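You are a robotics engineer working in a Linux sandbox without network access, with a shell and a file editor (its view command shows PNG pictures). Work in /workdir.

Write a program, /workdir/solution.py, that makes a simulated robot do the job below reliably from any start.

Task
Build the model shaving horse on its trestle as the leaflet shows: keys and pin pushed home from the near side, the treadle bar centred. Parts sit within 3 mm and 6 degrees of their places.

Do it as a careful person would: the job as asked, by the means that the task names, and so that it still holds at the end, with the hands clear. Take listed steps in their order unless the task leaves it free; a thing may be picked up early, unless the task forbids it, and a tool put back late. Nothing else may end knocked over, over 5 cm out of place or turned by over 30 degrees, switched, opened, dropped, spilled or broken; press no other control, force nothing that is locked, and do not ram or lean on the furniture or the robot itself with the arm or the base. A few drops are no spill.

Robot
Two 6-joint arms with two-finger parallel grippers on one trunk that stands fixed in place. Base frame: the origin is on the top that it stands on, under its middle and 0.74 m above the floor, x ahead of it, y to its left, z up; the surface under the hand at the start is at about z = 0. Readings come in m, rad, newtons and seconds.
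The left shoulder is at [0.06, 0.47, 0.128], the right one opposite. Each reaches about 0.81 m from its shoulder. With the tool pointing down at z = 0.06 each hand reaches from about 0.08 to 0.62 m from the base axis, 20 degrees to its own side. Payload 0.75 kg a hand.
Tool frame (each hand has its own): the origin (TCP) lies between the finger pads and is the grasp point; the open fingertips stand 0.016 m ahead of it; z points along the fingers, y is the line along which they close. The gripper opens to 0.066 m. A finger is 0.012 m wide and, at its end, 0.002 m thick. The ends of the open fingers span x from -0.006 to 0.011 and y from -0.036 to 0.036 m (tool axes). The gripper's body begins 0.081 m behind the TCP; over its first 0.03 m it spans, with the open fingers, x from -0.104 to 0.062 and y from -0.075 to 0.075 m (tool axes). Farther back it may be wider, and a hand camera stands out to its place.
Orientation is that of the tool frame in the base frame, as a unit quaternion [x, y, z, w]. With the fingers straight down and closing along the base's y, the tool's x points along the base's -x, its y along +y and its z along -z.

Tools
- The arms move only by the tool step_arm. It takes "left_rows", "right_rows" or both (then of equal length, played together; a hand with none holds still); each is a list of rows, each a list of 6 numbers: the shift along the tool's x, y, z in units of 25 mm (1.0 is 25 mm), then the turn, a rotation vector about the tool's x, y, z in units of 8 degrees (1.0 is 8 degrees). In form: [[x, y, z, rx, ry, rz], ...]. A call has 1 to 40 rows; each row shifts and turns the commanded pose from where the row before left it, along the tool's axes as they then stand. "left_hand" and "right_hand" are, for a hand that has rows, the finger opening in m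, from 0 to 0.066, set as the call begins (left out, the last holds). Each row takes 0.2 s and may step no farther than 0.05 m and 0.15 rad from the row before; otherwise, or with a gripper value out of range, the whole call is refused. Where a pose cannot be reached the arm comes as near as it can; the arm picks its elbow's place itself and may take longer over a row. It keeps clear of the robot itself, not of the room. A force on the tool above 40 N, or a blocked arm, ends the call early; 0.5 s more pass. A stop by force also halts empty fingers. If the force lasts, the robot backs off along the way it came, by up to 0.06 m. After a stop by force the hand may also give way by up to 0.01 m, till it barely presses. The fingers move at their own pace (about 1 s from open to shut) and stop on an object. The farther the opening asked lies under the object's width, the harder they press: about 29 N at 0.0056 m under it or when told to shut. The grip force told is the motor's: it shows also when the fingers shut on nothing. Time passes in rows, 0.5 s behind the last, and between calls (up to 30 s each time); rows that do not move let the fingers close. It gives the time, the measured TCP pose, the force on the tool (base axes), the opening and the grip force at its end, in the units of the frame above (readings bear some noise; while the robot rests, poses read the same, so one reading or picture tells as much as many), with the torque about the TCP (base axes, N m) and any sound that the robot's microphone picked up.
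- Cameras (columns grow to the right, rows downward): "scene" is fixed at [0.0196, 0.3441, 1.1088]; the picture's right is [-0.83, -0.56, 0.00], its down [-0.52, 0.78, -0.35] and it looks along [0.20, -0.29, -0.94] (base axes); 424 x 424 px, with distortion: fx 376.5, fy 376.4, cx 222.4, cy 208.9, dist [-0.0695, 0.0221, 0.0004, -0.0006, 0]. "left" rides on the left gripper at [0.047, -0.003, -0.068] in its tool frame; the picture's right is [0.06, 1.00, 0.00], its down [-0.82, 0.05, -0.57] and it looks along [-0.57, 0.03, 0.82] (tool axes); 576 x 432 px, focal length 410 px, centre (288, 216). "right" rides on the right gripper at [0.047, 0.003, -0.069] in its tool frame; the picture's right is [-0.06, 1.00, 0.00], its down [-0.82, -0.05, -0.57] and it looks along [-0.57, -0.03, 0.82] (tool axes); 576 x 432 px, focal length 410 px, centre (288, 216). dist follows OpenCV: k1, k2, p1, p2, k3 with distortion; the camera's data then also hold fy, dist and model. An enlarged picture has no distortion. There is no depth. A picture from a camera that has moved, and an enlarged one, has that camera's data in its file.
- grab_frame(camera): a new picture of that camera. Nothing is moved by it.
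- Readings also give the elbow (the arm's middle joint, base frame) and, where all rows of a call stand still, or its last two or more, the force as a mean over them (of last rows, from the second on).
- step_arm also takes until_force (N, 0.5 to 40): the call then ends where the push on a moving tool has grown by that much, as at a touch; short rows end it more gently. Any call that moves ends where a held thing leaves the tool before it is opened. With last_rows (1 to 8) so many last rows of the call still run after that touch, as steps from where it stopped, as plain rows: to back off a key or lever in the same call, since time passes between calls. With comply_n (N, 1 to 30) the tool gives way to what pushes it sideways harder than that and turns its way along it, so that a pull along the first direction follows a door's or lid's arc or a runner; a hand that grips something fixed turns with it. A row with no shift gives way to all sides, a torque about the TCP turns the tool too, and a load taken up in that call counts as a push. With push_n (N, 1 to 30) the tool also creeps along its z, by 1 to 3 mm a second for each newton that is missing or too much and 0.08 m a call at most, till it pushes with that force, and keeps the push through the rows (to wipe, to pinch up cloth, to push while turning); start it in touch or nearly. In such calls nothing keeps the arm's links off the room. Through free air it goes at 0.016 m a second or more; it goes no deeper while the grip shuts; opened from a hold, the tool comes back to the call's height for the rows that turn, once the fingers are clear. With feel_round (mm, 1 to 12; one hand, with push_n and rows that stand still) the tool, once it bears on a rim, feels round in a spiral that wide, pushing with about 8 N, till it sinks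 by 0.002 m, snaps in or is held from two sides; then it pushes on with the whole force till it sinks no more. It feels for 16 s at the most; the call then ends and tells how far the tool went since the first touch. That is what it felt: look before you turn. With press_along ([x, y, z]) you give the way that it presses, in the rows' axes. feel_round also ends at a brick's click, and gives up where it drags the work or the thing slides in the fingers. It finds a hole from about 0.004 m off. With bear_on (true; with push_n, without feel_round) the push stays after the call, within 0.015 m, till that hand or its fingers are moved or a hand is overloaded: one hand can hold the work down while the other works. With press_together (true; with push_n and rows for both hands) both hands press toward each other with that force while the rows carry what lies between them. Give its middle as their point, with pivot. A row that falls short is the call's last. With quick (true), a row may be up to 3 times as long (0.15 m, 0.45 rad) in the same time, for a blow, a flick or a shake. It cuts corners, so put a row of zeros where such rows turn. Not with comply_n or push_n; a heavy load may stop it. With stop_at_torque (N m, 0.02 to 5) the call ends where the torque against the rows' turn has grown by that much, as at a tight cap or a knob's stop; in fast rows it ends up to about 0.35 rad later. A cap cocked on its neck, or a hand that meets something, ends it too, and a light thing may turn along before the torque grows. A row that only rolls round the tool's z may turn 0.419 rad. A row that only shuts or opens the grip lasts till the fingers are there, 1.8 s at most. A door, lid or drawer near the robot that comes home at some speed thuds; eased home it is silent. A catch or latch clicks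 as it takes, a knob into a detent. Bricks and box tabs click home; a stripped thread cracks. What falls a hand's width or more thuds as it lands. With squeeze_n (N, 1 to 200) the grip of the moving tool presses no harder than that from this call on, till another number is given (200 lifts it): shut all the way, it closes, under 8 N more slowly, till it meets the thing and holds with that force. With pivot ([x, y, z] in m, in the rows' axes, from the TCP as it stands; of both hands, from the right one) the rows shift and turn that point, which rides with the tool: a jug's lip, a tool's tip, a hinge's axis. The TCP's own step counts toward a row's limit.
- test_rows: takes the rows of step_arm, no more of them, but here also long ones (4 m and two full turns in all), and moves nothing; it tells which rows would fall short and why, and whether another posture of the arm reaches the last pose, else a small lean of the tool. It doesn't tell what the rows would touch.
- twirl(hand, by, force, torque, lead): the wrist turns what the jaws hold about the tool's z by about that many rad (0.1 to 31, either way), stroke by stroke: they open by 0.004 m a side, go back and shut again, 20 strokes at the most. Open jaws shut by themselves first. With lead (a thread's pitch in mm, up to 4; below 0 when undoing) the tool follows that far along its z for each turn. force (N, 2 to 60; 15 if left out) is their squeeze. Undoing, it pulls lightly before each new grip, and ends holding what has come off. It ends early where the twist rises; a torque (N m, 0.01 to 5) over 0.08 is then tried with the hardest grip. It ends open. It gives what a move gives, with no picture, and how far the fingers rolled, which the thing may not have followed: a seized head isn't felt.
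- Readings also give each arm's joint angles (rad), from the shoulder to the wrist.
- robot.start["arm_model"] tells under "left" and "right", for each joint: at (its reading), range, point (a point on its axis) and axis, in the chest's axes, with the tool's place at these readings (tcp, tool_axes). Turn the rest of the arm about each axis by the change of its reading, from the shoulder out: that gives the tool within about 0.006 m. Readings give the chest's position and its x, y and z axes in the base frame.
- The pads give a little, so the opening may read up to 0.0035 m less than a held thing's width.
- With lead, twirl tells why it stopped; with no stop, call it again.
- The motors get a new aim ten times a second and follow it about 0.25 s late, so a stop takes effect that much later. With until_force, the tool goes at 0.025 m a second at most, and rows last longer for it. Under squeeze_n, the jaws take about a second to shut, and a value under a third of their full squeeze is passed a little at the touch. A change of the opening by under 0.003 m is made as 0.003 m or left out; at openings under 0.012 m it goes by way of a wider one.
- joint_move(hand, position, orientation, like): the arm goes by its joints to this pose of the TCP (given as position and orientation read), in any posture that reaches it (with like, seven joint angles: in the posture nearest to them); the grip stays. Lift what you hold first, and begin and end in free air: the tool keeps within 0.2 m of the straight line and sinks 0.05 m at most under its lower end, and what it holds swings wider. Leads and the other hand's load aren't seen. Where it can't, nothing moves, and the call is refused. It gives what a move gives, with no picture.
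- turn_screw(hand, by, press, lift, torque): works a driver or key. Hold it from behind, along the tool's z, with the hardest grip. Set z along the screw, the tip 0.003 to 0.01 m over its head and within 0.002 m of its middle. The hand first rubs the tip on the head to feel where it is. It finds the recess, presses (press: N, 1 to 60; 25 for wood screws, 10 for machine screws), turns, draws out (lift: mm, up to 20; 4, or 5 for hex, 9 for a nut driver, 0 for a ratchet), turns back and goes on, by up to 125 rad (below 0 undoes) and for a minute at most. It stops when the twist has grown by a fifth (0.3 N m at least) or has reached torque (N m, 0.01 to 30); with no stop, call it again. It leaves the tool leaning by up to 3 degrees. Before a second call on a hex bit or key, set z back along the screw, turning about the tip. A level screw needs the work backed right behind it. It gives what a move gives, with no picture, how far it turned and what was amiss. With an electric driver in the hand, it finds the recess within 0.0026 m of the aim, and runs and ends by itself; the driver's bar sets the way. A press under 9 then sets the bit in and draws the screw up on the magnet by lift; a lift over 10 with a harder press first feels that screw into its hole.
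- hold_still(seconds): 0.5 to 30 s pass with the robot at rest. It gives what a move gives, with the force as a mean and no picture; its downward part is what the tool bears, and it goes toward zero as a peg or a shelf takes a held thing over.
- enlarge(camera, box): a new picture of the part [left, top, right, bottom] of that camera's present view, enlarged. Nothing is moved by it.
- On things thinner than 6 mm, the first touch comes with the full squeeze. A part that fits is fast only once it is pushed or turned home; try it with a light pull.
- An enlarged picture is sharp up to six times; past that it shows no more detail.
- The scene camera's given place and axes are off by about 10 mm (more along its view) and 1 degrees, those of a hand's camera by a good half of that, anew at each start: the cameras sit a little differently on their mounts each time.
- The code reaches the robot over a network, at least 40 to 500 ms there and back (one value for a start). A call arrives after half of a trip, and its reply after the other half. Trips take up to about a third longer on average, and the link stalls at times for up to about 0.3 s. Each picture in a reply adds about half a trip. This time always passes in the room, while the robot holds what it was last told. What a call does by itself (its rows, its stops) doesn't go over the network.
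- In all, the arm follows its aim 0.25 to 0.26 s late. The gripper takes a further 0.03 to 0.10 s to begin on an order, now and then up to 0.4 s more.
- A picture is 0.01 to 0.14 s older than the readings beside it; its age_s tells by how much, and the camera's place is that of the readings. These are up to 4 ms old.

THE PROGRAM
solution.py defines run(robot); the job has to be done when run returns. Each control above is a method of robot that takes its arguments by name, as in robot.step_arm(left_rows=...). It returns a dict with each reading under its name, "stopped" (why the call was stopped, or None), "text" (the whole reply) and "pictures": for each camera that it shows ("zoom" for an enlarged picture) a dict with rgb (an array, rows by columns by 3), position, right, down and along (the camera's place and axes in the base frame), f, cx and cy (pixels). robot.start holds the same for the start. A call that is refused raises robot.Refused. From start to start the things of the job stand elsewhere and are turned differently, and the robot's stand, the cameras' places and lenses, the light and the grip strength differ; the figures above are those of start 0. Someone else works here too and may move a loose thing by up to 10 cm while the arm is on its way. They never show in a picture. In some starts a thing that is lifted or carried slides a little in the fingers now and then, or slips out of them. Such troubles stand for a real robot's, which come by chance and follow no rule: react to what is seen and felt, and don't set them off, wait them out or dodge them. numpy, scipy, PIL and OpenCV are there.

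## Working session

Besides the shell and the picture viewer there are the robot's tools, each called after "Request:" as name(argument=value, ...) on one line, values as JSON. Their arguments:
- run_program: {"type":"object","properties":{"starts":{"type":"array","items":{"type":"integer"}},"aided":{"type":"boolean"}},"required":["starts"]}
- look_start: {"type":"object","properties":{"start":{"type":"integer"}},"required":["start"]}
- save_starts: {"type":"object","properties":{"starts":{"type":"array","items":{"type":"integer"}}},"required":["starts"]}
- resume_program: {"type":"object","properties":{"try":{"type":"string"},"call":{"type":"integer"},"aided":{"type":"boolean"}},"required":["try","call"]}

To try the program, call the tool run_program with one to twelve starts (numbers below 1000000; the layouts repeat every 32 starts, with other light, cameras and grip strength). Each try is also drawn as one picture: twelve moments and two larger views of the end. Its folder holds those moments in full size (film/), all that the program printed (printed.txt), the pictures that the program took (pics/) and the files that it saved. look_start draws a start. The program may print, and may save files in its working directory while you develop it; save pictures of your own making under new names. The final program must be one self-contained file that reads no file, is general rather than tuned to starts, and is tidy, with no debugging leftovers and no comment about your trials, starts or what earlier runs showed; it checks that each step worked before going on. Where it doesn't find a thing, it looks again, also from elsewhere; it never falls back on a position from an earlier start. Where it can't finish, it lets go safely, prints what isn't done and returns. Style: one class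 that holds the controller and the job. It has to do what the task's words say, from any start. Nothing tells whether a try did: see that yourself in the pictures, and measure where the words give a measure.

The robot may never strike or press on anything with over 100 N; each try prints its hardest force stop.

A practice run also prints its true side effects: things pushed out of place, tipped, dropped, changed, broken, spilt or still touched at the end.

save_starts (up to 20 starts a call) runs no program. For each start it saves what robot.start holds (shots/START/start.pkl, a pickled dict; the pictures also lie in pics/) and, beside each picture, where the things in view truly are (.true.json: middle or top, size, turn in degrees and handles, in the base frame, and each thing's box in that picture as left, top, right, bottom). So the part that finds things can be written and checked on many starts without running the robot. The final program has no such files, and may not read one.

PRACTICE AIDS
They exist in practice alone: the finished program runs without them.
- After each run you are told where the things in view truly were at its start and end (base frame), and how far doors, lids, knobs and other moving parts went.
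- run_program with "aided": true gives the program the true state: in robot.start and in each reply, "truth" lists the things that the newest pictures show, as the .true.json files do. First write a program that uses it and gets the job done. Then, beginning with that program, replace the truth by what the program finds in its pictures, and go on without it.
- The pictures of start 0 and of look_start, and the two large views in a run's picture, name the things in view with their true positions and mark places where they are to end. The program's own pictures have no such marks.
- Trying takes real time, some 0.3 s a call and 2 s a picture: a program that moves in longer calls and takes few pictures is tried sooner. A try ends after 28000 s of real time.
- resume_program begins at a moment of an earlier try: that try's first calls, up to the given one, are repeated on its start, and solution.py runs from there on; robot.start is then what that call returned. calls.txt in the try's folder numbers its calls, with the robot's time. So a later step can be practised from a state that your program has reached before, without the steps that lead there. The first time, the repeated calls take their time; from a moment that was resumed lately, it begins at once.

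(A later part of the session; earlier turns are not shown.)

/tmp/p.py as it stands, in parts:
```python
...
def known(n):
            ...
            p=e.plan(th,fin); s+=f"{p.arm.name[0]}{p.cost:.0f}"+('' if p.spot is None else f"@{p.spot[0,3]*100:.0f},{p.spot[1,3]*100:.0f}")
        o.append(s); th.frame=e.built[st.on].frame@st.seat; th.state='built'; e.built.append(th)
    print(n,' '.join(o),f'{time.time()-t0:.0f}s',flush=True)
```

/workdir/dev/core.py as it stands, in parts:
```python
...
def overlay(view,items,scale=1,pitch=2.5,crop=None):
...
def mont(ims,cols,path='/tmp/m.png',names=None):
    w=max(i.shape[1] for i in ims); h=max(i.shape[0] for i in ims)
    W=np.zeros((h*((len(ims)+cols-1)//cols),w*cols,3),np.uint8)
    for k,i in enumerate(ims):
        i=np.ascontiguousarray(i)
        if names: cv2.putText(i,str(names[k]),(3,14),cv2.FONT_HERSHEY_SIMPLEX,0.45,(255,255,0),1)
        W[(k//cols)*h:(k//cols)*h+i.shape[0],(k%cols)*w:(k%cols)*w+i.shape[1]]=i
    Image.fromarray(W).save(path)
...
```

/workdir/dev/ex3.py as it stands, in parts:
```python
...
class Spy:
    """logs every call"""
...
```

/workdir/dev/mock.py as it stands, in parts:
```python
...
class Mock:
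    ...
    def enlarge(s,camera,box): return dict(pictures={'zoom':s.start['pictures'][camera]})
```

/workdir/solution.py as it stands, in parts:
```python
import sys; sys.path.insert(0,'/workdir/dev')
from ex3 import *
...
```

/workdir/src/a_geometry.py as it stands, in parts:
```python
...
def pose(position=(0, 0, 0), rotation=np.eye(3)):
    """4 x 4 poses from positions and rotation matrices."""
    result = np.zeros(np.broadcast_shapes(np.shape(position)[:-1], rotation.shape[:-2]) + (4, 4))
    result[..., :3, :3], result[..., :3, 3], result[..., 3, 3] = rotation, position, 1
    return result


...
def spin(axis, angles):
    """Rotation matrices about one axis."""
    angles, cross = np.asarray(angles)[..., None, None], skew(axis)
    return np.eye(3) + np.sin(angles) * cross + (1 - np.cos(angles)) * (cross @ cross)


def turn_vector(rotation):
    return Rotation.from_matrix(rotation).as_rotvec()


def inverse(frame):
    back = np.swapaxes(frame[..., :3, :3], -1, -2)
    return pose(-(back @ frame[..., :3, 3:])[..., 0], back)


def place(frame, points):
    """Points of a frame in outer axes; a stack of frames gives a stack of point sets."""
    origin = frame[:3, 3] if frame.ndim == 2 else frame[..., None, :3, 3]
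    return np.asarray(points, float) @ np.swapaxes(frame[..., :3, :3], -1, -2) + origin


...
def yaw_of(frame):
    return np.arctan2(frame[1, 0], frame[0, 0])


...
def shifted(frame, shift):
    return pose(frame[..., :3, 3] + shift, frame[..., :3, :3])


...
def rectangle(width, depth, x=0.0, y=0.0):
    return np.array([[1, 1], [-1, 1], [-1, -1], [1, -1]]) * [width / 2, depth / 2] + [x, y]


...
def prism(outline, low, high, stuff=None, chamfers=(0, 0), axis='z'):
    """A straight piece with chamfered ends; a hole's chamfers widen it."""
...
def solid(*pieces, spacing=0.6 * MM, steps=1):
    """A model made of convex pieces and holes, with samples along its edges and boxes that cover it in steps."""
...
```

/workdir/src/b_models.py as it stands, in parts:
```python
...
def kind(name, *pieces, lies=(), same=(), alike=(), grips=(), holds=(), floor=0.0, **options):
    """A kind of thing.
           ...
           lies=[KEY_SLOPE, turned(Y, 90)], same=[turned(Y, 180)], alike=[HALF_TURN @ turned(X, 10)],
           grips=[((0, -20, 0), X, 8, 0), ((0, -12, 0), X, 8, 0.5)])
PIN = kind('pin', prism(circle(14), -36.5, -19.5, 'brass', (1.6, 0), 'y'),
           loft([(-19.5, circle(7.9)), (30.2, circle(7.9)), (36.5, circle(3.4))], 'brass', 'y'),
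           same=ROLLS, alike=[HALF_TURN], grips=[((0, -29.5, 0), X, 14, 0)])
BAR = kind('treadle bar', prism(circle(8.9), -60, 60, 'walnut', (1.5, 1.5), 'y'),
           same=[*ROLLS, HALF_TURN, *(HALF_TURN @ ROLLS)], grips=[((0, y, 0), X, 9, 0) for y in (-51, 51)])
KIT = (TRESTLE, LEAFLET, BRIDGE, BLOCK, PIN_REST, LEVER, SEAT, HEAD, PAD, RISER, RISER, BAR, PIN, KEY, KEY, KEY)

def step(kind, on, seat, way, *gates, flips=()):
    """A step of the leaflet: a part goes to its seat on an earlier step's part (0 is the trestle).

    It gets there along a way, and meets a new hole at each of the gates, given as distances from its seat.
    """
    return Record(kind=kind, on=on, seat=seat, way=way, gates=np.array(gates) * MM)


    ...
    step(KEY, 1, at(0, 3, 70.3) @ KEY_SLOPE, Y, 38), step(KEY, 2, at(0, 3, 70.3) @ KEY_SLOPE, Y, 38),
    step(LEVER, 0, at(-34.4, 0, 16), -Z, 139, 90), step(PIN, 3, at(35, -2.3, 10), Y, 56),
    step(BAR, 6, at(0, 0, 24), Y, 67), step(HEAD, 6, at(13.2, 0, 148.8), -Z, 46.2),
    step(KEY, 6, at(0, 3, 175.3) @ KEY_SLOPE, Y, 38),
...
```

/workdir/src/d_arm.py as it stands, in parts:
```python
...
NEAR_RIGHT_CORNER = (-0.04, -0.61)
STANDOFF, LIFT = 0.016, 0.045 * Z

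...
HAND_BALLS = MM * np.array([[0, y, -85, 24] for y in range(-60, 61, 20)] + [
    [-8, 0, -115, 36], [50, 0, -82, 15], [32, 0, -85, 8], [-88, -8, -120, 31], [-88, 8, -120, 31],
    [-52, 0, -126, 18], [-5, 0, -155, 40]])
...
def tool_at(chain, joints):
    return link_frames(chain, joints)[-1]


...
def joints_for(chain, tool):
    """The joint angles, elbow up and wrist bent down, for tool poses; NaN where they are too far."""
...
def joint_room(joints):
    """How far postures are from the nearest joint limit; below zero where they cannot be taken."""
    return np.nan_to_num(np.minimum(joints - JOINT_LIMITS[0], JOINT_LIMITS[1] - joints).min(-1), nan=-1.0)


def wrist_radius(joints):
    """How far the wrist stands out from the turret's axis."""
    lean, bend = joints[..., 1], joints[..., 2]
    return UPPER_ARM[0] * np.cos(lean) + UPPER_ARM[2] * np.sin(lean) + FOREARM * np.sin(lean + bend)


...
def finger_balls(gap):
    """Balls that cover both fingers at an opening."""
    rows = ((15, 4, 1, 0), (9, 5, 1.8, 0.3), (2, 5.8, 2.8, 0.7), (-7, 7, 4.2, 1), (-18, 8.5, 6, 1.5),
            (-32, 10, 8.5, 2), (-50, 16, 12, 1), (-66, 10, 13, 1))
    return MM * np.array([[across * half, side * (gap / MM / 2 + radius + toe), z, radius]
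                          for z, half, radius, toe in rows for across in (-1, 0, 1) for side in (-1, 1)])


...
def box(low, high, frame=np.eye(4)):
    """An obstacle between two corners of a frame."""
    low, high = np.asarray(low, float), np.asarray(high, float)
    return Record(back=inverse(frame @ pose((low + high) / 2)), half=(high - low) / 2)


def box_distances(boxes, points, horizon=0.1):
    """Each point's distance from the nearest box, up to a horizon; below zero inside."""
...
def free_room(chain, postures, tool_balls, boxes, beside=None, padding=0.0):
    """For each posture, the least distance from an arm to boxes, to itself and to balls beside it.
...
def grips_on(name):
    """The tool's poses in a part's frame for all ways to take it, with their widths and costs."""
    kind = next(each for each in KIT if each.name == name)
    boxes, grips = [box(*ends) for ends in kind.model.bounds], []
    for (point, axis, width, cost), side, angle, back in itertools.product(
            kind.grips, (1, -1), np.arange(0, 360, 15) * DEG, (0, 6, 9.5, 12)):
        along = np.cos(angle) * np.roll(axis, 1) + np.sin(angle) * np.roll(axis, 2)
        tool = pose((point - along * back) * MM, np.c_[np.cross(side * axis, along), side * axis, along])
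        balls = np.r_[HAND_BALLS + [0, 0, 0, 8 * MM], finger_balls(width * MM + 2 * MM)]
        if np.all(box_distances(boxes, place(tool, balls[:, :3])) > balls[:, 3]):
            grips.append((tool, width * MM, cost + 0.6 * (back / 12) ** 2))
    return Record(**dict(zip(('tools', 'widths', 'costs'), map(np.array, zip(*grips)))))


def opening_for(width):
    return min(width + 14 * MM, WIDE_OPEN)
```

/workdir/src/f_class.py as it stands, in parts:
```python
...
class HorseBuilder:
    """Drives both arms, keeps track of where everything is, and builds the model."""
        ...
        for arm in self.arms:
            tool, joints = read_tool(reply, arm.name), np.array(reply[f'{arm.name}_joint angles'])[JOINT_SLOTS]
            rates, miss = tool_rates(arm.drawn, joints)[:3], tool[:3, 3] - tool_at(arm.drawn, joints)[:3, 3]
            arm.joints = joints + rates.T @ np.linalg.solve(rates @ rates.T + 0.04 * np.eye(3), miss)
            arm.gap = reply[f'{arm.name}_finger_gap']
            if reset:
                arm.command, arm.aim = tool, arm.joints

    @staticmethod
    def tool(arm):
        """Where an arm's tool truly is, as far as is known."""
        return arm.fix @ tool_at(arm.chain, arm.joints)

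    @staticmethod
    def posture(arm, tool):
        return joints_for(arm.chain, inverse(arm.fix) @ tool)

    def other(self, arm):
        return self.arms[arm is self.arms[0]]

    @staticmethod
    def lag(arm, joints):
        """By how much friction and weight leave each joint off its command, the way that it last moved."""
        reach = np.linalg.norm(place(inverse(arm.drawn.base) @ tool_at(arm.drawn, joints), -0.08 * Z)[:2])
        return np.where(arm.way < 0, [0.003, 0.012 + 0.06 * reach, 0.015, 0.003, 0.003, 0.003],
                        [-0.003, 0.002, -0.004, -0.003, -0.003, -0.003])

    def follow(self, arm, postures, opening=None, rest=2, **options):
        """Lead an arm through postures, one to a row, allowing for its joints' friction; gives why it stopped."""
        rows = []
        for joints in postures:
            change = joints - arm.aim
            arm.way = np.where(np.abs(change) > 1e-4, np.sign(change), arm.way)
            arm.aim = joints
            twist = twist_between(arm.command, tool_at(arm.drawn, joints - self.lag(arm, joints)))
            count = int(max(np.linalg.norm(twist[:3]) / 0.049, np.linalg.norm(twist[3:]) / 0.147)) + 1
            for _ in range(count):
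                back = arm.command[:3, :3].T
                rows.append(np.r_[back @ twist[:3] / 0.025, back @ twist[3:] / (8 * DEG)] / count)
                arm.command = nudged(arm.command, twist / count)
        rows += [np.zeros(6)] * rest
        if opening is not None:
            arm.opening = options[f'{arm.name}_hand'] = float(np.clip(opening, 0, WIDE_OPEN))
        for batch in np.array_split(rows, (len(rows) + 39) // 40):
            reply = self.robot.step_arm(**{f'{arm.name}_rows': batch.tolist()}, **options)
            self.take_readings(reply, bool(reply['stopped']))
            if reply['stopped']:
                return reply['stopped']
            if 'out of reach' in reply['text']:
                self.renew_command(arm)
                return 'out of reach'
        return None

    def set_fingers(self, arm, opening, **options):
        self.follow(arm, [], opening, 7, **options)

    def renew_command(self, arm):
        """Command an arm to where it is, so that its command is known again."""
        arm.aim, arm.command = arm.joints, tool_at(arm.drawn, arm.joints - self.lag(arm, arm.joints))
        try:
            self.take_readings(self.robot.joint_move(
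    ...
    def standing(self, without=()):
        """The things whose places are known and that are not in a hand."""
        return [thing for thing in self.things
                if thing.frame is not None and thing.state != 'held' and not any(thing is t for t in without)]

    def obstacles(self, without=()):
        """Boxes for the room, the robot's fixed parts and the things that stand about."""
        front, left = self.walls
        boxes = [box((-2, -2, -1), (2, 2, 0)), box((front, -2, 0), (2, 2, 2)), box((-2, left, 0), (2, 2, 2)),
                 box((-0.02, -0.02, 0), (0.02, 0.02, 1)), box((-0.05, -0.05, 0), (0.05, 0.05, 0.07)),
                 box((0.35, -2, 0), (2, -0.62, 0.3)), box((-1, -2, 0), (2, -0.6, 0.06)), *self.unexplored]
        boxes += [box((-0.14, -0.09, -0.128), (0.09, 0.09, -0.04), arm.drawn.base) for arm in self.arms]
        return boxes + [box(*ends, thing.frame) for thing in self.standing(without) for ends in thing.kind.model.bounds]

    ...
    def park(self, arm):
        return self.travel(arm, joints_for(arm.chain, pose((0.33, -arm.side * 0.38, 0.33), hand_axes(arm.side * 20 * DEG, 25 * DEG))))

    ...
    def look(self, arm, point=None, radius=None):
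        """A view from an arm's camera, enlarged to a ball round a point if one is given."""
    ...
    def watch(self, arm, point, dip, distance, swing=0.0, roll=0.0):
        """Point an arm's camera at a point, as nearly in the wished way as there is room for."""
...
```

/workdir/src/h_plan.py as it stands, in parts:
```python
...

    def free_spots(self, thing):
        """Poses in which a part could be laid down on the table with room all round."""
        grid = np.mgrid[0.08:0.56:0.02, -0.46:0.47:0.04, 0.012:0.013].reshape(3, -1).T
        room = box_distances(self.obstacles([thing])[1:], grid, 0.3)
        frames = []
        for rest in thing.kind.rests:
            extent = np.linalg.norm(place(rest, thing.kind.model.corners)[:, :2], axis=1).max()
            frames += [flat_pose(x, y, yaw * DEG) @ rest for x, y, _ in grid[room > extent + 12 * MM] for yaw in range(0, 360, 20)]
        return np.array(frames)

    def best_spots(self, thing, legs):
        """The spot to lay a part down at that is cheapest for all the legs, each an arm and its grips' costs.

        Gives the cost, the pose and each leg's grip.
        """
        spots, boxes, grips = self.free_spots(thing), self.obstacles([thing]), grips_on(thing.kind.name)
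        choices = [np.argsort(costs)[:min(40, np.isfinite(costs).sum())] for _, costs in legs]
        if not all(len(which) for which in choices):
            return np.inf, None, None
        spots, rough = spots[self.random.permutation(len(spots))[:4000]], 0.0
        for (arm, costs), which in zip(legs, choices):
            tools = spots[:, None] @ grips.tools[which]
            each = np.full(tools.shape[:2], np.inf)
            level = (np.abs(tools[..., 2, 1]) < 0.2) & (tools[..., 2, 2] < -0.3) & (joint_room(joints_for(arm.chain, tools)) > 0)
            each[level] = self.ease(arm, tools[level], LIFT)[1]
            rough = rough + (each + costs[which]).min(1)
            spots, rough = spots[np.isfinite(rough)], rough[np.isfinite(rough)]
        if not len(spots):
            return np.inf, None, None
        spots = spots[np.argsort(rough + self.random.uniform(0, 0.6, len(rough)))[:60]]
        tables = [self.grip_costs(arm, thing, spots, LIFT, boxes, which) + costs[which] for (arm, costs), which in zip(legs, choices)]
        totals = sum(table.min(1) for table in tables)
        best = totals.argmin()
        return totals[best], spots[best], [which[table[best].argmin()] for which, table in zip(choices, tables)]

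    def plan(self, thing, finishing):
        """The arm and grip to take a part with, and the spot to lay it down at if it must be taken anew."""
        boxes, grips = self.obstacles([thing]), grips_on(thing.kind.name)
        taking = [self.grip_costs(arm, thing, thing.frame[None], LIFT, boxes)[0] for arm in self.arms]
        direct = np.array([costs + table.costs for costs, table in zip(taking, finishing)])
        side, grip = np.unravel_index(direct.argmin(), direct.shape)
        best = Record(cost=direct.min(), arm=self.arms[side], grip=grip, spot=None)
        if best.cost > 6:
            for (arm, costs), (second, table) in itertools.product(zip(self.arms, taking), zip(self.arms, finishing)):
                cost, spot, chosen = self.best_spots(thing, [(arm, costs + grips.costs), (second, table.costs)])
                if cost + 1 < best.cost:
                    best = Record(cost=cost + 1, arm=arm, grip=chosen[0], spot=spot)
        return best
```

```bash
cd /workdir; python3 - <<'E'
import re
p='src/b_models.py'; s=open(p).read()
s=s.replace("grips=[((0, -20, 0), X, 8, 0), ((0, -12, 0), X, 8, 0.5)])","grips=[((0, -22, 0), X, 8, 0), ((0, -14, 0), X, 8, 0.5), ((0, -20, 0), Z, 13, 0.8)])")
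s=s.replace("grips=[((0, -29.5, 0), X, 14, 0)])","grips=[((0, -29.5, 0), X, 14, 0), ((0, -8, 0), X, 8, 0.5)])")
s=s.replace("grips=[((0, y, 0), X, 9, 0) for y in (-51, 51)])","grips=[((0, y, 0), X, 9, 0) for y in (-53, -15, 15, 53)])")
s=s.replace("def step(kind, on, seat, way, *gates, flips=()):","def step(kind, on, seat, way, *gates, pause=None):")
s=s.replace("gates=np.array(gates) * MM)","gates=np.array(gates) * MM,\n                  ends=[0.0] if pause is None else [0.0, pause * MM])")
s=s.replace("at(35, -2.3, 10), Y, 56)","at(35, -2.3, 10), Y, 56, pause=25)").replace("at(0, 0, 24), Y, 67)","at(0, 0, 24), Y, 67, pause=40)")
open(p,'w').write(s)
p='src/d_arm.py'; s=open(p).read()
s=s.replace("(0, 6, 9.5, 12))","(0, 6, 9.5, 12, 13.5))")
s=s.replace("grips.append((tool, width * MM, cost + 0.6 * (back / 12) ** 2))","grips.append((tool, tool @ at(z=back - 48), width * MM, cost + 0.6 * (back / 12) ** 3))")
s=s.replace("('tools', 'widths', 'costs')","('tools', 'retreats', 'widths', 'costs')")
s=s.replace("width + 14 * MM","width + 12 * MM")
open(p,'w').write(s)
p='src/f_class.py'; s=open(p).read()
s=s.replace("box((-2, -2, -1), (2, 2, 0))","box((-2, -2, -1), (2, 2, -1.5 * MM))")
open(p,'w').write(s)
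p='src/h_plan.py'; s=open(p).read()
a=s.index("    @staticmethod\n    def passes"); b=s.index("    def free_spots")
s=s[:a]+'''    @staticmethod
    def ease(arm, tools):
        """The postures for stacks of tool poses, and for each stack a cost that is endless if it is out of reach."""
        postures = joints_for(arm.chain, tools)
        room = np.minimum(joint_room(postures), 5 * (np.nan_to_num(wrist_radius(postures)) - 0.11)).min(0)
        smooth = np.abs(postures - postures[0]).max((0, -1)) < 0.9
        costs = 0.04 / (np.abs(room) + 0.03) + 1.2 * (1 + tools[0, ..., 2, 2])
        return postures, np.where((room > 0.015) & smooth, costs, np.inf)

    def grip_costs(self, arm, thing, frames, lead, which=slice(None)):
        """For each pose of a part and each grip, the cost of taking or leaving it there and carrying it by a lead."""
        grips, boxes = grips_on(thing.kind.name), self.obstacles([thing])
        tools = frames[:, None] @ grips.tools[which]
        postures, costs = self.ease(arm, np.stack([tools, frames[:, None] @ grips.retreats[which],
                                                   shifted(tools, lead), shifted(tools, lead / 2)]))
        for width, stage in itertools.product(np.unique(grips.widths[which]), range(len(postures))):
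            balls = np.r_[HAND_BALLS, finger_balls(opening_for(width) if stage < 2 else width)]
            chosen = np.isfinite(costs) & (grips.widths[which] == width)
            room = free_room(arm.chain, postures[stage][chosen], balls, boxes, padding=6 * MM)
            costs[chosen] += np.where(room > 0.5 * MM, 1 * MM / (np.abs(room) + 0.5 * MM), np.inf)
        return costs

    def stroke_costs(self, arm, thing, step, side, start, end):
        """For each pose that counts as home and each grip, the cost of bringing a part from one depth to another.

        Depths are distances from the seat; a start of None is outside.
        """
        base = self.built[step.on].frame
        out = -side * base[:3, :3] @ step.way
        frames = shifted(base @ step.seat @ step.kind.same, out * end)
        lead = out * (step.gates[0] + STANDOFF - end) + HEADROOM if start is None else out * (start - end)
        costs = self.grip_costs(arm, thing, frames, lead) + grips_on(thing.kind.name).costs
        return costs if start is None else costs + self.grip_costs(arm, thing, shifted(frames, lead), np.zeros(3)) / 2

    def strokes(self, thing, step):
        """The ways to put a part in from outside: arm, side, depth at the end, and each grip's cost and home pose."""
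        options = []
        for side, end in itertools.product((1, -1) if step.kind is BAR else (1,), step.ends):
            rest = end and min(self.stroke_costs(arm, thing, step, side, end, 0.0).min() for arm in self.arms)
            for arm in self.arms:
                costs = self.stroke_costs(arm, thing, step, side, None, end) + rest
                options.append(Record(arm=arm, side=side, end=end, costs=costs.min(0), homes=costs.argmin(0)))
        return options

'''+s[b:]
s=s.replace("spots, boxes, grips = self.free_spots(thing), self.obstacles([thing]), grips_on(thing.kind.name)","spots, grips = self.free_spots(thing), grips_on(thing.kind.name)")
s=s.replace("self.ease(arm, tools[level], LIFT)[1]","self.ease(arm, tools[level][None])[1]").replace("LIFT, boxes, which)","LIFT, which)")
a=s.index("    def plan(self")
s=s[:a]+'''    def plan(self, thing, strokes):
        """The arm and grip to take a part with, and either its stroke or the spot to lay it down at and take it anew."""
        grips = grips_on(thing.kind.name)
        taking = {arm.name: self.grip_costs(arm, thing, thing.frame[None], LIFT)[0] for arm in self.arms}
        stroke = min(strokes, key=lambda each: (taking[each.arm.name] + each.costs).min())
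        costs = taking[stroke.arm.name] + stroke.costs
        best = Record(cost=costs.min(), arm=stroke.arm, grip=costs.argmin(), stroke=stroke, spot=None)
        for arm, second in itertools.product(self.arms, self.arms) if best.cost > 7 else ():
            finishing = np.min([each.costs for each in strokes if each.arm is second], 0)
            cost, spot, chosen = self.best_spots(thing, [(arm, taking[arm.name] + grips.costs), (second, finishing)])
            if cost + 1 < best.cost:
                best = Record(cost=cost + 1, arm=arm, grip=chosen[0], stroke=None, spot=spot)
        return best
'''
open(p,'w').write(s)
p='src/d_arm.py'; s=open(p).read()
s=s.replace("STANDOFF, LIFT = 0.016, 0.045 * Z","STANDOFF, HEADROOM, LIFT = 0.014, 0.008 * Z, 0.04 * Z")
open(p,'w').write(s)
s=open('/tmp/p.py').read()
a=s.index("        fin=e."); b=s.index("        o.append(s)")
s=s[:a]+'''        fin=e.strokes(th,st)
        s=f"{st.kind.name[:3]}["+','.join(f"{x.costs.min():.0f}".replace('inf','-') for x in fin)+"]"
        if th.frame is not None:
            p=e.plan(th,fin); s+=f"{p.arm.name[0]}{p.cost:.0f}"+('' if p.spot is None else f"@{p.spot[0,3]*100:.0f},{p.spot[1,3]*100:.0f}")
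            if p.cost<7 and st.kind not in(BAR,PIN): s=''
            elif not np.isfinite(p.cost): s=f'**{len(e.built)-1}'+s
        else: s=''
'''+s[b:]
s=s.replace("' '.join(o)","' '.join(x for x in o if x)")
open('/tmp/p.py','w').write(s)
E
export OMP_NUM_THREADS=1; (timeout 550 python3 /tmp/p.py $(seq 0 15) > /tmp/p0.txt &  timeout 550 python3 /tmp/p.py $(seq 16 31) > /tmp/p1.txt; wait); cat /tmp/p0.txt /tmp/p1.txt
```

```text
0 pin[1,2,1,2]r2 **7tre[-,-,-,-,-,-,-,-]linf **11pad[-,1]linf 21s
1 pin[1,1,1,1]r5@18,6 **7tre[-,-,-,-,-,-,-,-]linf **11pad[-,1]linf 20s
2 pin[1,1,1,1]r2 tre[-,-,2,3,-,-,5,-]r4 16s
3 pin[1,1,1,2]r2 tre[-,-,-,-,1,-,2,-]r5@18,-22 17s
4 **6pin[1,1,1,1]linf tre[-,-,3,4,-,-,6,-]r5 **9key[1,-]linf 15s
5 pin[1,2,2,2]r2 **7tre[-,-,-,-,1,-,2,-]linf **9key[2,-]linf 14s
6 pin[1,1,1,1]r1 tre[1,-,2,2,-,-,5,-]r2 21s
7 pin[1,1,1,2]r2 **7tre[-,-,-,-,-,-,-,-]linf 17s
8 pin[1,-,1,2]r3 tre[-,-,5,-,1,-,1,-]r6@18,-10 17s
9 **4key[1,-]linf pin[1,1,2,2]r3 tre[-,-,5,5,1,-,1,-]r6 18s
10 pin[1,1,1,1]r2 tre[-,-,3,4,-,-,2,-]r4 18s
11 pin[1,1,1,1]r2 tre[1,-,2,2,-,-,5,-]r3 23s
12 pin[1,1,1,1]r2 tre[-,-,3,3,-,-,-,-]r4 17s
13 pin[1,1,1,2]r2 **7tre[-,-,-,-,-,-,-,-]linf 15s
14 pin[1,1,1,1]r1 tre[-,-,2,2,-,-,6,-]r3 18s
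15 pin[1,1,1,2]r7@46,-42 tre[-,-,5,5,1,-,2,-]r6 20s
16 **3key[1,-]linf pin[-,-,3,3]r7@34,-26 tre[-,-,-,-,1,-,1,2]r2 **10sea[-,1]linf **11pad[-,1]linf 20s
17 pin[1,1,1,1]r1 tre[-,-,3,4,-,-,-,-]r5 20s
18 pin[1,1,1,1]r2 tre[-,-,2,3,-,-,5,-]r3 20s
19 **1ris[0,1]linf pin[1,1,1,1]r1 tre[1,-,2,2,-,-,-,-]r2 19s
20 pin[-,-,2,2]r3 tre[-,-,-,-,1,-,2,2]r3 16s
21 pin[1,1,1,1]r5@44,-46 tre[-,-,4,5,-,-,-,-]r5 18s
22 pin[1,1,1,1]r2 **7tre[-,-,-,-,3,-,2,-]linf 18s
23 pin[1,1,1,1]r1 tre[-,-,2,2,-,-,2,-]r3 20s
24 **4key[1,-]linf pin[1,-,2,2]r3 **7tre[-,-,5,-,1,-,1,-]linf **10sea[-,1]linf 16s
25 **0ris[1,0]linf pin[1,-,1,1]r2 tre[1,-,1,-,-,-,-,5]r5 **10sea[1,-]linf 15s
26 pin[3,1,2,1]r1 **7tre[-,-,-,-,-,-,-,-]linf 21s
27 **0ris[0,1]linf pin[1,-,2,2]r5@52,-46 **7tre[-,-,-,-,-,-,-,-]linf 20s
28 **2bri[0,0]linf pin[1,1,2,2]r2 **7tre[-,-,-,-,3,-,2,-]linf **8hea[0,0]linf 16s
29 pin[1,-,1,2]r6@50,6 tre[-,-,-,-,-,-,2,2]r3 15s
30 **4key[1,-]linf pin[1,1,2,2]r2 tre[-,-,-,-,1,-,2,-]r6@16,-18 **8hea[0,0]linf **11pad[-,1]linf 17s
31 pin[-,-,2,2]r3 tre[-,-,-,-,1,-,1,2]r6@34,-46 21s
```

```bash
cd /workdir; cat > /tmp/d.py <<'E'
import sys; sys.path.insert(0,'/tmp')
from p import *
from collections import Counter
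def why(e,arm,th,frames,lead,show=4):
    g=grips_on(th.kind.name); tools=(frames[:,None]@g.tools).reshape(-1,4,4); W=np.tile(g.widths,len(frames))
    names=['table','front','left','mast','mast2','clut','clut2','baseL','baseR']+[t.kind.name[:5]+str(i) for t in e.standing([th]) for i,_ in enumerate(t.kind.model.bounds)]
    boxes=e.obstacles([th]); P=np.stack([tools,(frames[:,None]@g.retreats).reshape(-1,4,4),shifted(tools,lead),shifted(tools,lead/2)])
    ok=np.ones(len(tools),bool); H=Counter()
    for w in np.unique(W):
        for s in range(4):
            b=np.r_[HAND_BALLS+[0,0,0,.006],finger_balls(opening_for(w) if s<2 else w)]
            for bx,nm in zip(boxes,names):
                i=np.flatnonzero(ok&(W==w))
                if len(i): ok[i]=(box_distances([bx],place(P[s][i],b[:,:3]))-b[:,3]).min(-1)>0.0005; H[nm]+=int((~ok[i]).sum())
    Q=joints_for(arm.chain,P[:,ok]); C=Counter()
    for k,i in enumerate(np.flatnonzero(ok)):
        q=Q[:,k]
        if np.isnan(q).any(): C['far']+=1; continue
        v=[f'j{j}{"-+"[u]}' for j in range(6) for u in (0,1) if ((q[:,j]<JOINT_LIMITS[0,j]+.015).any(),(q[:,j]>JOINT_LIMITS[1,j]-.015).any())[u]]
        if (wrist_radius(q)<0.113).any(): v.append('rad')
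        if not v and np.abs(q-q[0]).max()>0.9: v=['jump']
        if not v:
            b=np.r_[HAND_BALLS,finger_balls(opening_for(W[i]))]
            r=[free_room(arm.chain,q,b,[x],padding=.006).min() for x in boxes]
            v=['OK' if min(r)>0.0005 else 'self' if max(r)<=0.0005 else names[int(np.argmin(r))]]
        C[','.join(v)]+=1
    print('  ',arm.name,th.kind.name,'free',ok.sum(),'of',len(ok),[x for x in H.most_common(3)],C.most_common(5),'OK',C['OK'])
def upto(n,k):
    e=known(n)
    for i,st in enumerate(LEAFLET_STEPS):
        th=[t for t in e.things if t.kind is st.kind and t.state=='loose']; th=sorted(th,key=lambda t:t.frame is None)[0]
        if i==k: return e,th,st
        th.frame=e.built[st.on].frame@st.seat; th.state='built'; e.built.append(th)
if __name__=='__main__':
  for a in sys.argv[1:]:
    n,k=a.split(','); e,th,st=upto(int(n),int(k)); print(a,place(th.frame,th.kind.model.middle).round(3),round(yaw_of(th.frame)/DEG))
    for arm in e.arms:
        if (arm.side<0)==(th.frame[1,3]>0) or abs(th.frame[1,3])<0.1: why(e,arm,th,th.frame[None],LIFT)
E
export OMP_NUM_THREADS=1; timeout 500 python3 /tmp/d.py 0,11 1,11 4,6 4,9 5,9 9,4 16,3 16,10 16,11 19,1 24,4 24,10 25,0 25,10 27,0 28,2 28,8 30,4 30,8 30,11
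```

```text
0,11 [0.086 0.279 0.008] 148
   left pad free 27 of 240 [('table', 198), ('baseL', 15), ('front', 0)] [('j0+', 24), ('left', 3)] OK 0
1,11 [0.095 0.291 0.008] -31
   left pad free 27 of 240 [('table', 198), ('baseL', 15), ('front', 0)] [('j0+', 24), ('left', 3)] OK 0
4,6 [ 0.329 -0.221  0.016] -90
   right pin free 10 of 364 [('table', 241), ('trest3', 62), ('trest4', 47)] [('j0+', 9), ('OK', 1)] OK 1
4,9 [ 0.175 -0.391  0.005] 32
   right key free 0 of 720 [('table', 649), ('baseR', 71), ('front', 0)] [] OK 0
5,9 [ 0.207 -0.421  0.005] 177
   right key free 12 of 720 [('table', 649), ('baseR', 59), ('front', 0)] [('OK', 12)] OK 12
9,4 [ 0.389 -0.426  0.005] -164
   right key free 0 of 720 [('table', 649), ('pin r1', 68), ('pin r0', 3)] [] OK 0
16,3 [ 0.075 -0.256  0.005] -9
   right key free 43 of 720 [('table', 649), ('baseR', 28), ('front', 0)] [('j0+', 22), ('j0+,j5-', 21)] OK 0
16,10 [ 0.21  -0.512  0.007] 7
   right seat free 0 of 240 [('table', 198), ('baseR', 30), ('clut2', 12)] [] OK 0
16,11 [0.093 0.174 0.008] -115
   left pad free 27 of 240 [('table', 198), ('trest1', 8), ('trest0', 4)] [('j0+', 27)] OK 0
19,1 [0.643 0.406 0.015] -35
   left riser free 48 of 808 [('table', 686), ('front', 71), ('slott0', 3)] [('OK', 43), ('far', 4), ('table', 1)] OK 43
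24,4 [ 0.227 -0.319  0.005] 19
   right key free 0 of 720 [('table', 649), ('pin r0', 71), ('front', 0)] [] OK 0
24,10 [ 0.085 -0.248  0.007] 21
   right seat free 27 of 240 [('table', 198), ('baseR', 12), ('mast2', 3)] [('j0+', 21), ('j0+,j5+', 3), ('j2+', 3)] OK 0
25,0 [0.272 0.353 0.025] 1
   left riser free 22 of 808 [('table', 663), ('bridg0', 46), ('lever0', 38)] [('OK', 20), ('j0+,j2+', 1), ('left', 1)] OK 20
25,10 [ 0.018 -0.32   0.007] 82
   right seat free 0 of 240 [('table', 198), ('baseR', 42), ('front', 0)] [] OK 0
27,0 [0.605 0.177 0.045] -4
   left riser free 0 of 808 [('table', 440), ('front', 313), ('leafl1', 25)] [] OK 0
28,2 [0.086 0.212 0.01 ] -84
   left bridge free 119 of 378 [('table', 238), ('baseL', 21), ('front', 0)] [('j0+', 56), ('j0+,j5-', 49), ('j0+,j4-', 8), ('j0+,j2+,j4-', 4), ('j0+,j2+,j3-,j4-,j5+,rad', 2)] OK 0
28,8 [ 0.443 -0.211  0.011] -68
   right head free 0 of 240 [('table', 184), ('trest4', 28), ('leafl0', 8)] [] OK 0
30,4 [ 0.22  -0.384  0.005] 13
   right key free 6 of 720 [('table', 649), ('baseR', 62), ('clut2', 1)] [('OK', 6)] OK 6
30,8 [ 0.037 -0.112  0.011] 74
   right head free 32 of 240 [('table', 184), ('mast', 20), ('mast2', 4)] [('j0+', 32)] OK 0
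30,11 [0.13  0.183 0.008] -169
   left pad free 39 of 240 [('table', 198), ('baseL', 3), ('front', 0)] [('j0+,j5+', 15), ('j0+', 15), ('j0+,j4-,j5+', 3), ('j0+,j4-', 3), ('j2+,j3+,j4-,j5-', 3)] OK 0
```

```bash
cd /workdir; cat > /tmp/e.py <<'E'
import sys; sys.path.insert(0,'/tmp')
from d import *
for n in map(int,sys.argv[1:]):
    e,th,st=upto(n,7); base=e.built[6].frame@st.seat; boxes=e.obstacles([th])
    print(n)
    for arm in e.arms:
      for side in (-1,1):
        ds=np.arange(45,140,5); best={}
        for tilt in range(10,80,5):
          for cam in (1,-1):
            R0=np.array([np.c_[np.cross(cam*X,a),cam*X,a] for a in [np.array([0,-side*np.sin(tilt*DEG),-np.cos(tilt*DEG)])]])[0]
            R=spin(Y,np.arange(-80,81,10)*DEG)@R0
            T=base@pose(np.array([[0,side*d*MM,0] for d in ds])[:,None],R[None])@at(z=-9)
            q,c=e.ease(arm,T[None]); ok=np.isfinite(c)
            ok[ok]=free_room(arm.chain,q[0][ok],np.r_[HAND_BALLS,finger_balls(0.02)],boxes,padding=.006)>0.0005
            for j in range(ok.shape[1]):
                if ok[:,j].any(): best[(tilt,cam,j*10-80)]=(int(ds[ok[:,j]].min()),int(ds[ok[:,j]].max()))
        b=sorted([(v,k) for k,v in best.items() if v[0]<=55],key=lambda x:-x[0][1])[:3]
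        print('  ',arm.name,side,b)
E
export OMP_NUM_THREADS=1; timeout 500 python3 /tmp/e.py 0 1 7 13 26 27 22
```

```text
0
   left -1 [((55, 105), (25, 1, -20)), ((55, 95), (30, 1, -30)), ((45, 90), (35, 1, -40))]
   left 1 [((55, 130), (25, -1, -60)), ((55, 85), (25, -1, -50)), ((50, 75), (25, -1, -40))]
   right -1 [((55, 70), (25, 1, 60)), ((55, 65), (25, 1, 50)), ((50, 60), (25, 1, 40))]
   right 1 [((50, 70), (25, -1, 40)), ((55, 60), (25, -1, 50)), ((55, 55), (25, -1, 60))]
1
   left -1 [((55, 115), (25, 1, -20)), ((45, 100), (30, 1, -20)), ((45, 100), (35, 1, -40))]
   left 1 [((55, 65), (40, 1, -40)), ((55, 60), (40, 1, -30)), ((45, 50), (45, 1, -40))]
   right -1 [((50, 75), (25, 1, 40)), ((50, 70), (25, 1, 30)), ((55, 65), (25, 1, 20))]
   right 1 []
7
   left -1 [((50, 100), (25, 1, -30)), ((55, 90), (25, 1, -20)), ((45, 90), (30, 1, -40))]
   left 1 [((55, 90), (40, 1, -30)), ((55, 80), (25, -1, -60)), ((55, 80), (45, 1, -40))]
   right -1 [((50, 70), (25, 1, 40)), ((50, 60), (25, 1, 30)), ((45, 60), (30, 1, 50))]
   right 1 [((50, 55), (25, -1, 40))]
13
   left -1 [((55, 90), (25, 1, -20)), ((45, 85), (30, 1, -30)), ((50, 85), (35, 1, -50))]
   left 1 []
   right -1 [((55, 70), (25, 1, 50)), ((50, 65), (25, 1, 40)), ((50, 60), (25, 1, 30))]
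   right 1 [((55, 55), (35, 1, 30)), ((50, 55), (35, 1, 40))]
26
   left -1 []
   left 1 [((50, 115), (25, -1, 30)), ((55, 100), (25, -1, 20)), ((50, 100), (35, -1, 50))]
   right -1 []
   right 1 [((55, 95), (25, -1, -50)), ((50, 95), (25, -1, -40)), ((50, 90), (25, -1, -30))]
27
   left -1 [((55, 60), (25, 1, -50)), ((50, 55), (25, 1, -40))]
   left 1 [((55, 65), (30, 1, 10)), ((45, 55), (35, 1, -10)), ((45, 55), (35, 1, 0))]
   right -1 []
   right 1 []
22
   left -1 [((50, 110), (25, 1, -30)), ((55, 105), (25, 1, -20)), ((50, 100), (30, 1, -40))]
   left 1 [((55, 135), (25, -1, -60)), ((55, 135), (25, -1, -50)), ((50, 135), (25, -1, -40))]
   right -1 [((50, 90), (25, 1, 30)), ((55, 80), (25, 1, 20)), ((45, 80), (30, 1, 40))]
   right 1 []
```

```bash
cd /workdir; cat > /tmp/a.py <<'E'
import sys; sys.path.insert(0,'/workdir/dev')
from core import *
import re
from collections import Counter
L=pickle.load(open('/workdir/runs/018_start3/lim.pkl','rb'))
print(L[0][3]); print(L[1][3])
C=Counter()
for h,m,Q,t in L:
    if m<3: C[re.sub(r'[-\d.]+','#',t.split(')')[-1])[:200]]+=1
for k,v in C.most_common(8): print(v,k)
n=0
for h,m,Q,t in L:
    if m<3 and 'other posture' in t and 'no other' not in t.lower() and n<6: print(h,Q[-1].round(2),t[-300:]); n+=1
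E
timeout 60 python3 /tmp/a.py | cut -c1-900
```

```text
left hand would fall short: row 20, 21, 22, 23, 24, 25, 26, 27, 28, 29, 30, 31, 32, 33, 34, 35, 36, 37, 38, 39, 40 (row 20: the arm would meet the robot's body; short by 0.009 m and 0.017 rad; no clear posture reaches the last pose from here)
left hand would fall short: row 20, 21, 22, 23, 24, 25, 26, 27, 28, 29, 30, 31, 32, 33, 34, 35, 36, 37, 38, 39, 40 (row 20: the arm would meet the robot's body; short by 0.003 m and 0.017 rad; no clear posture reaches the last pose from here; it does with the tool turned by [0.122, -0.105, 0.209] rad about the base axes)
156 
right [ 2.   -0.53  1.27  0.89  0.77 -1.79] right hand would fall short: row 20, 21, 22, 23, 24, 25, 26, 27, 28, 29, 30, 31, 32, 33, 34, 35, 36, 37, 38, 39, 40 (row 20: the arm would meet the robot's body; short by 0.007 m and 0.017 rad; another posture of the arm reaches the last pose)
left [2.   0.26 0.71 1.3  1.49 1.3 ] left hand would fall short: row 20, 21, 22, 23, 24, 25, 26, 27, 28, 29, 30, 31, 32, 33, 34, 35, 36, 37, 38, 39, 40 (row 20: the arm would meet the robot's body; short by 0.008 m and 0.017 rad; another posture of the arm reaches the last pose)
right [ 2.   -0.21  0.8   0.52  0.98 -0.68] right hand would fall short: row 20, 21, 22, 23, 24, 25, 26, 27, 28, 29, 30, 31, 32, 33, 34, 35, 36, 37, 38, 39, 40 (row 20: the arm would meet the robot's body; short by 0.008 m and 0.017 rad; another posture of the arm reaches the last pose)
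left [ 2.   -0.44  1.37 -1.43  0.66  1.53] left hand would fall short: row 20, 21, 22, 23, 24, 25, 26, 27, 28, 29, 30, 31, 32, 33, 34, 35, 36, 37, 38, 39, 40 (row 20: the arm would meet the robot's body; short by 0.007 m and 0.017 rad; another posture of the arm reaches the last pose)
right [ 2.   -0.27  1.23  0.2   0.97 -0.17] right hand would fall short: row 20, 21, 22, 23, 24, 25, 26, 27, 28, 29, 30, 31, 32, 33, 34, 35, 36, 37, 38, 39, 40 (row 20: the arm would meet the robot's body; short by 0.008 m and 0.017 rad; another posture of the arm reaches the last pose)
left [ 2.   -0.18  1.45 -1.44  1.3   1.43] left hand would fall short: row 20, 21, 22, 23, 24, 25, 26, 27, 28, 29, 30, 31, 32, 33, 34, 35, 36, 37, 38, 39, 40 (row 20: the arm would meet the robot's body; short by 0.007 m and 0.017 rad; another posture of the arm reaches the last pose)
```

```bash
cd /workdir; cat > solution.py <<'E'
import sys; sys.path.insert(0,'/workdir/dev')
from ex3 import *
def run(robot):
    e=HorseBuilder(Spy(robot)); a=e.arms[0]; P=e.robot.p
    for x in e.arms: e.renew_command(x)
    for x in e.arms: e.park(x)
    for lean,bend in ((-0.2,1.7),(0.1,1.2),(-0.4,2.0)):
      o=[]
      for w in np.r_[1.3:2.6:0.06,-1.1:-2.4:-0.08]:
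        q=np.array([w,lean,bend,0,np.pi-lean-bend-0.3,0.5]); T=tool_at(a.drawn,q)
        D=inverse(a.command)@T; r=robot.test_rows(left_rows=[np.r_[D[:3,3]/0.025,turn_vector(D[:3,:3])/(8*DEG)].tolist()])['text']
        o.append(f"{w:.2f}"+('Y' if 'every row' in r else 'A' if 'another posture' in r else 'n'))
      P(lean,bend,' '.join(o))
    for w in (1.3,1.4,1.5,1.6,1.75,1.9,2.0):
        q=np.array([w,-0.2,1.6,0,1.6,0.5]); T=tool_at(a.drawn,q)
        try:
            r=e.robot.joint_move(hand='left',position=T[:3,3].tolist(),orientation=Rotation.from_matrix(T[:3,:3]).as_quat().tolist())
            P(w,T[:3,3].round(2),r['left_joint angles'],r['stopped'])
        except robot.Refused as x: P(w,'REF',x)
E
```

```text
(no output)
```

Request:
run_program(starts=[3])

```text
start 3: the program ran to its end; ended at 40 s after 128 calls; force stops 0; side effects: none; picture: runs/020_start3/film.png
truly, at the start (base frame, m): model trestle middle [0.342, 0.025, 0.064], turned -84.0 degrees; cherry riser middle [0.474, 0.131, 0.045], turned 76.0 degrees; cherry riser middle [0.615, 0.489, 0.045], turned -120.0 degrees; slotted bridge middle [0.362, 0.381, 0.01], turned -96.0 degrees; walnut horse head middle [0.466, -0.236, 0.011], turned 19.0 degrees; brass pivot pin middle [0.346, -0.236, 0.016], turned -91.0 degrees; walnut treadle bar middle [0.348, -0.278, 0.016], turned -91.0 degrees; tapered walnut key middle [0.347, -0.32, 0.017], turned -91.0 degrees; tapered walnut key middle [0.187, -0.346, 0.005], turned 54.0 degrees; tapered walnut key middle [0.455, -0.497, 0.005], turned 89.0 degrees; cherry seat board middle [0.454, -0.371, 0.007], turned -137.0 degrees; green leather seat pad middle [0.232, 0.323, 0.008], turned -16.0 degrees; pin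 rest middle [0.347, -0.32, 0.007], turned -91.0 degrees; leaflet middle [0.637, -0.144, 0.133], turned -91.0 degrees; slotted block middle [0.447, 0.37, 0.012], turned -90.0 degrees
truly, at the end (base frame, m): model trestle middle [0.342, 0.025, 0.064], turned -84.0 degrees; cherry riser middle [0.474, 0.131, 0.045], turned 76.0 degrees; cherry riser middle [0.615, 0.489, 0.045], turned -120.0 degrees; slotted bridge middle [0.362, 0.381, 0.01], turned -96.0 degrees; maple lever middle [0.447, 0.31, 0.105], turned -90.0 degrees; walnut horse head middle [0.466, -0.236, 0.011], turned 19.0 degrees; brass pivot pin middle [0.346, -0.236, 0.016], turned -91.0 degrees; walnut treadle bar middle [0.348, -0.278, 0.016], turned -91.0 degrees; tapered walnut key middle [0.347, -0.32, 0.017], turned -91.0 degrees; tapered walnut key middle [0.187, -0.346, 0.005], turned 54.0 degrees; cherry seat board middle [0.454, -0.371, 0.007], turned -137.0 degrees; green leather seat pad middle [0.232, 0.323, 0.008], turned -16.0 degrees; pin rest middle [0.347, -0.32, 0.007], turned -91.0 degrees; paint carton middle [0.319, -0.655, 0.01], turned -86.0 degrees; tan card box left front ear middle [0.243, -0.666, 0.002], turned to -0.0 degrees (shut 90.0, open 0.0)
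truly, parts that move: tan card box left front ear turns from 90 (shut) to 0 (open) degrees: -0 at the start, -0 to -0 on the way, -0 at the end
```

```bash
cd /workdir; cat runs/020_start3/log.txt | cut -c1-600
```

```text
[4 9s] -0.2 1.7 1.30Y 1.36n 1.42n 1.48n 1.54n 1.60n 1.66n 1.72n 1.78n 1.84n 1.90n 1.96n 2.02n 2.08n 2.14n 2.20n 2.26n 2.32n 2.38n 2.44n 2.50n 2.56n -1.10Y -1.18n -1.26n -1.34n -1.42n -1.50n -1.58n -1.66n -1.74n -1.82n -1.90n -1.98n -2.06n -2.14n -2.22n -2.30n -2.38n
[4 16s] 0.1 1.2 1.30Y 1.36n 1.42n 1.48n 1.54n 1.60n 1.66n 1.72n 1.78n 1.84n 1.90n 1.96n 2.02n 2.08n 2.14n 2.20n 2.26n 2.32n 2.38n 2.44n 2.50n 2.56n -1.10Y -1.18n -1.26n -1.34n -1.42n -1.50n -1.58n -1.66n -1.74n -1.82n -1.90n -1.98n -2.06n -2.14n -2.22n -2.30n -2.38n
[4 22s] -0.4 2.0 1.30Y 1.36n 1.42n 1.48n 1.54n 1.60n 1.66n 1.72n 1.78n 1.84n 1.90n 1.96n 2.02n 2.08n 2.14n 2.20n 2.26n 2.32n 2.38n 2.44n 2.50n 2.56n -1.10Y -1.18n -1.26n -1.34n -1.42n -1.50n -1.58n -1.66n -1.74n -1.82n -1.90n -1.98n -2.06n -2.14n -2.22n -2.30n -2.38n
[5 23s] 1.3 [0.15 0.16 0.29] [1.295, -0.199, 0.0, 1.613, 0.003, 1.6, 0.496] None
[5 23s] 1.4 REF it found no way there; nothing moved
[5 23s] 1.5 REF it found no way there; nothing moved
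[5 23s] 1.6 REF it found no way there; nothing moved
[5 23s] 1.75 REF it found no way there; nothing moved
[5 24s] 1.9 REF it found no way there; nothing moved
[5 24s] 2.0 REF it found no way there; nothing moved
```

```bash
cd /workdir; cat > solution.py <<'E'
import sys; sys.path.insert(0,'/workdir/dev')
from ex3 import *
def run(robot):
    e=HorseBuilder(Spy(robot)); P=e.robot.p; V=[]
    for x in e.arms: e.renew_command(x)
    for x in e.arms: e.park(x)
    l,r=e.arms
    for a,pt,dip,dist,sw in ((r,(0.1,-0.42,0.03),50,0.33,150),(r,(0.1,-0.47,0.03),60,0.33,180),(l,(0.06,-0.4,0.03),30,0.6,0),(l,(0.0,0.0,0.1),20,0.35,-50),(l,(0.1,0.42,0.03),55,0.33,-150)):
        if a is l: e.park(r)
        ok=e.watch(a,np.array(pt),dip*DEG,dist,sw*DEG); v=e.look(a); P(ok); V.append((v.rgb,v.frame,v.focal,v.centre))
    s=e.robot.enlarge(camera='scene',box=[0,0,424,424])['pictures']['zoom']
    pickle.dump(V,open('v.pkl','wb'))
E
```

```text
(no output)
```

Request:
run_program(starts=[36])

```text
start 36: the program ran to its end; ended at 69 s after 20 calls; force stops 0; side effects: none; picture: runs/021_start36/film.png
truly, at the start (base frame, m): model trestle middle [0.352, 0.024, 0.064], turned -99.0 degrees; cherry riser middle [0.65, 0.325, 0.015], turned -148.0 degrees; cherry riser middle [0.62, 0.449, 0.045], turned 14.0 degrees; slotted bridge middle [0.4, 0.367, 0.01], turned -74.0 degrees; maple lever middle [0.584, 0.208, 0.105], turned -58.0 degrees; walnut horse head middle [0.19, -0.075, 0.011], turned -129.0 degrees; brass pivot pin middle [0.329, -0.221, 0.016], turned -90.0 degrees; walnut treadle bar middle [0.332, -0.263, 0.016], turned -90.0 degrees; tapered walnut key middle [0.389, -0.311, 0.005], turned -14.0 degrees; tapered walnut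 key middle [0.434, -0.392, 0.005], turned 29.0 degrees; tapered walnut key middle [0.175, -0.391, 0.005], turned 32.0 degrees; cherry seat board middle [0.47, -0.292, 0.007], turned -89.0 degrees; green leather seat pad middle [0.197, 0.374, 0.008], turned 59.0 degrees; pin rest middle [0.332, -0.305, 0.007], turned -90.0 degrees; leaflet middle [0.638, -0.165, 0.133], turned -90.0 degrees; slotted block middle [0.553, 0.259, 0.012], turned -58.0 degrees
truly, at the end (base frame, m): model trestle middle [0.352, 0.024, 0.064], turned -99.0 degrees; cherry riser middle [0.65, 0.325, 0.015], turned -148.0 degrees; cherry riser middle [0.62, 0.449, 0.045], turned 14.0 degrees; slotted bridge middle [0.4, 0.367, 0.01], turned -74.0 degrees; maple lever middle [0.584, 0.208, 0.105], turned -58.0 degrees; walnut horse head middle [0.19, -0.075, 0.011], turned -129.0 degrees; brass pivot pin middle [0.329, -0.221, 0.016], turned -90.0 degrees; walnut treadle bar middle [0.332, -0.263, 0.016], turned -90.0 degrees; tapered walnut key middle [0.389, -0.311, 0.005], turned -14.0 degrees; tapered walnut key middle [0.434, -0.392, 0.005], turned 29.0 degrees; tapered walnut key middle [0.175, -0.391, 0.005], turned 32.0 degrees; cherry seat board middle [0.47, -0.292, 0.007], turned -89.0 degrees; green leather seat pad middle [0.197, 0.374, 0.008], turned 59.0 degrees; pin rest middle [0.332, -0.305, 0.007], turned -90.0 degrees; slotted block middle [0.553, 0.259, 0.012], turned -58.0 degrees; paint carton middle [0.319, -0.655, 0.01], turned -86.0 degrees
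truly, parts that move: tan card box inner wall turns from 90 (shut) to 0 (open) degrees: -0 at the start, -0 to -0 on the way, -0 at the end
```

```bash
cd /workdir; cat runs/021_start36/log.txt; cat > /tmp/a.py <<'E'
import sys; sys.path.insert(0,'/workdir/dev')
from core import *
V=pickle.load(open('/workdir/runs/021_start36/v.pkl','rb')); ims=[]
m=solid(prism(rectangle(230,180,-25),0,88,'dark'),spacing=0.002)
for rgb,f,fo,c in V:
    v=Record(rgb=np.uint8(255*(rgb/255)**0.6),frame=f,focal=fo,centre=c,size=np.array([576,432]),blockers=[],balls=None)
    ims.append(overlay(v,[(m,at(60,470)),(m,at(60,-470))]))
mont(ims,3)
E
timeout 60 python3 /tmp/a.py
```

```text
[6 5s] True
[9 9s] True
[12 13s] True
[15 15s] True
[19 19s] True
```

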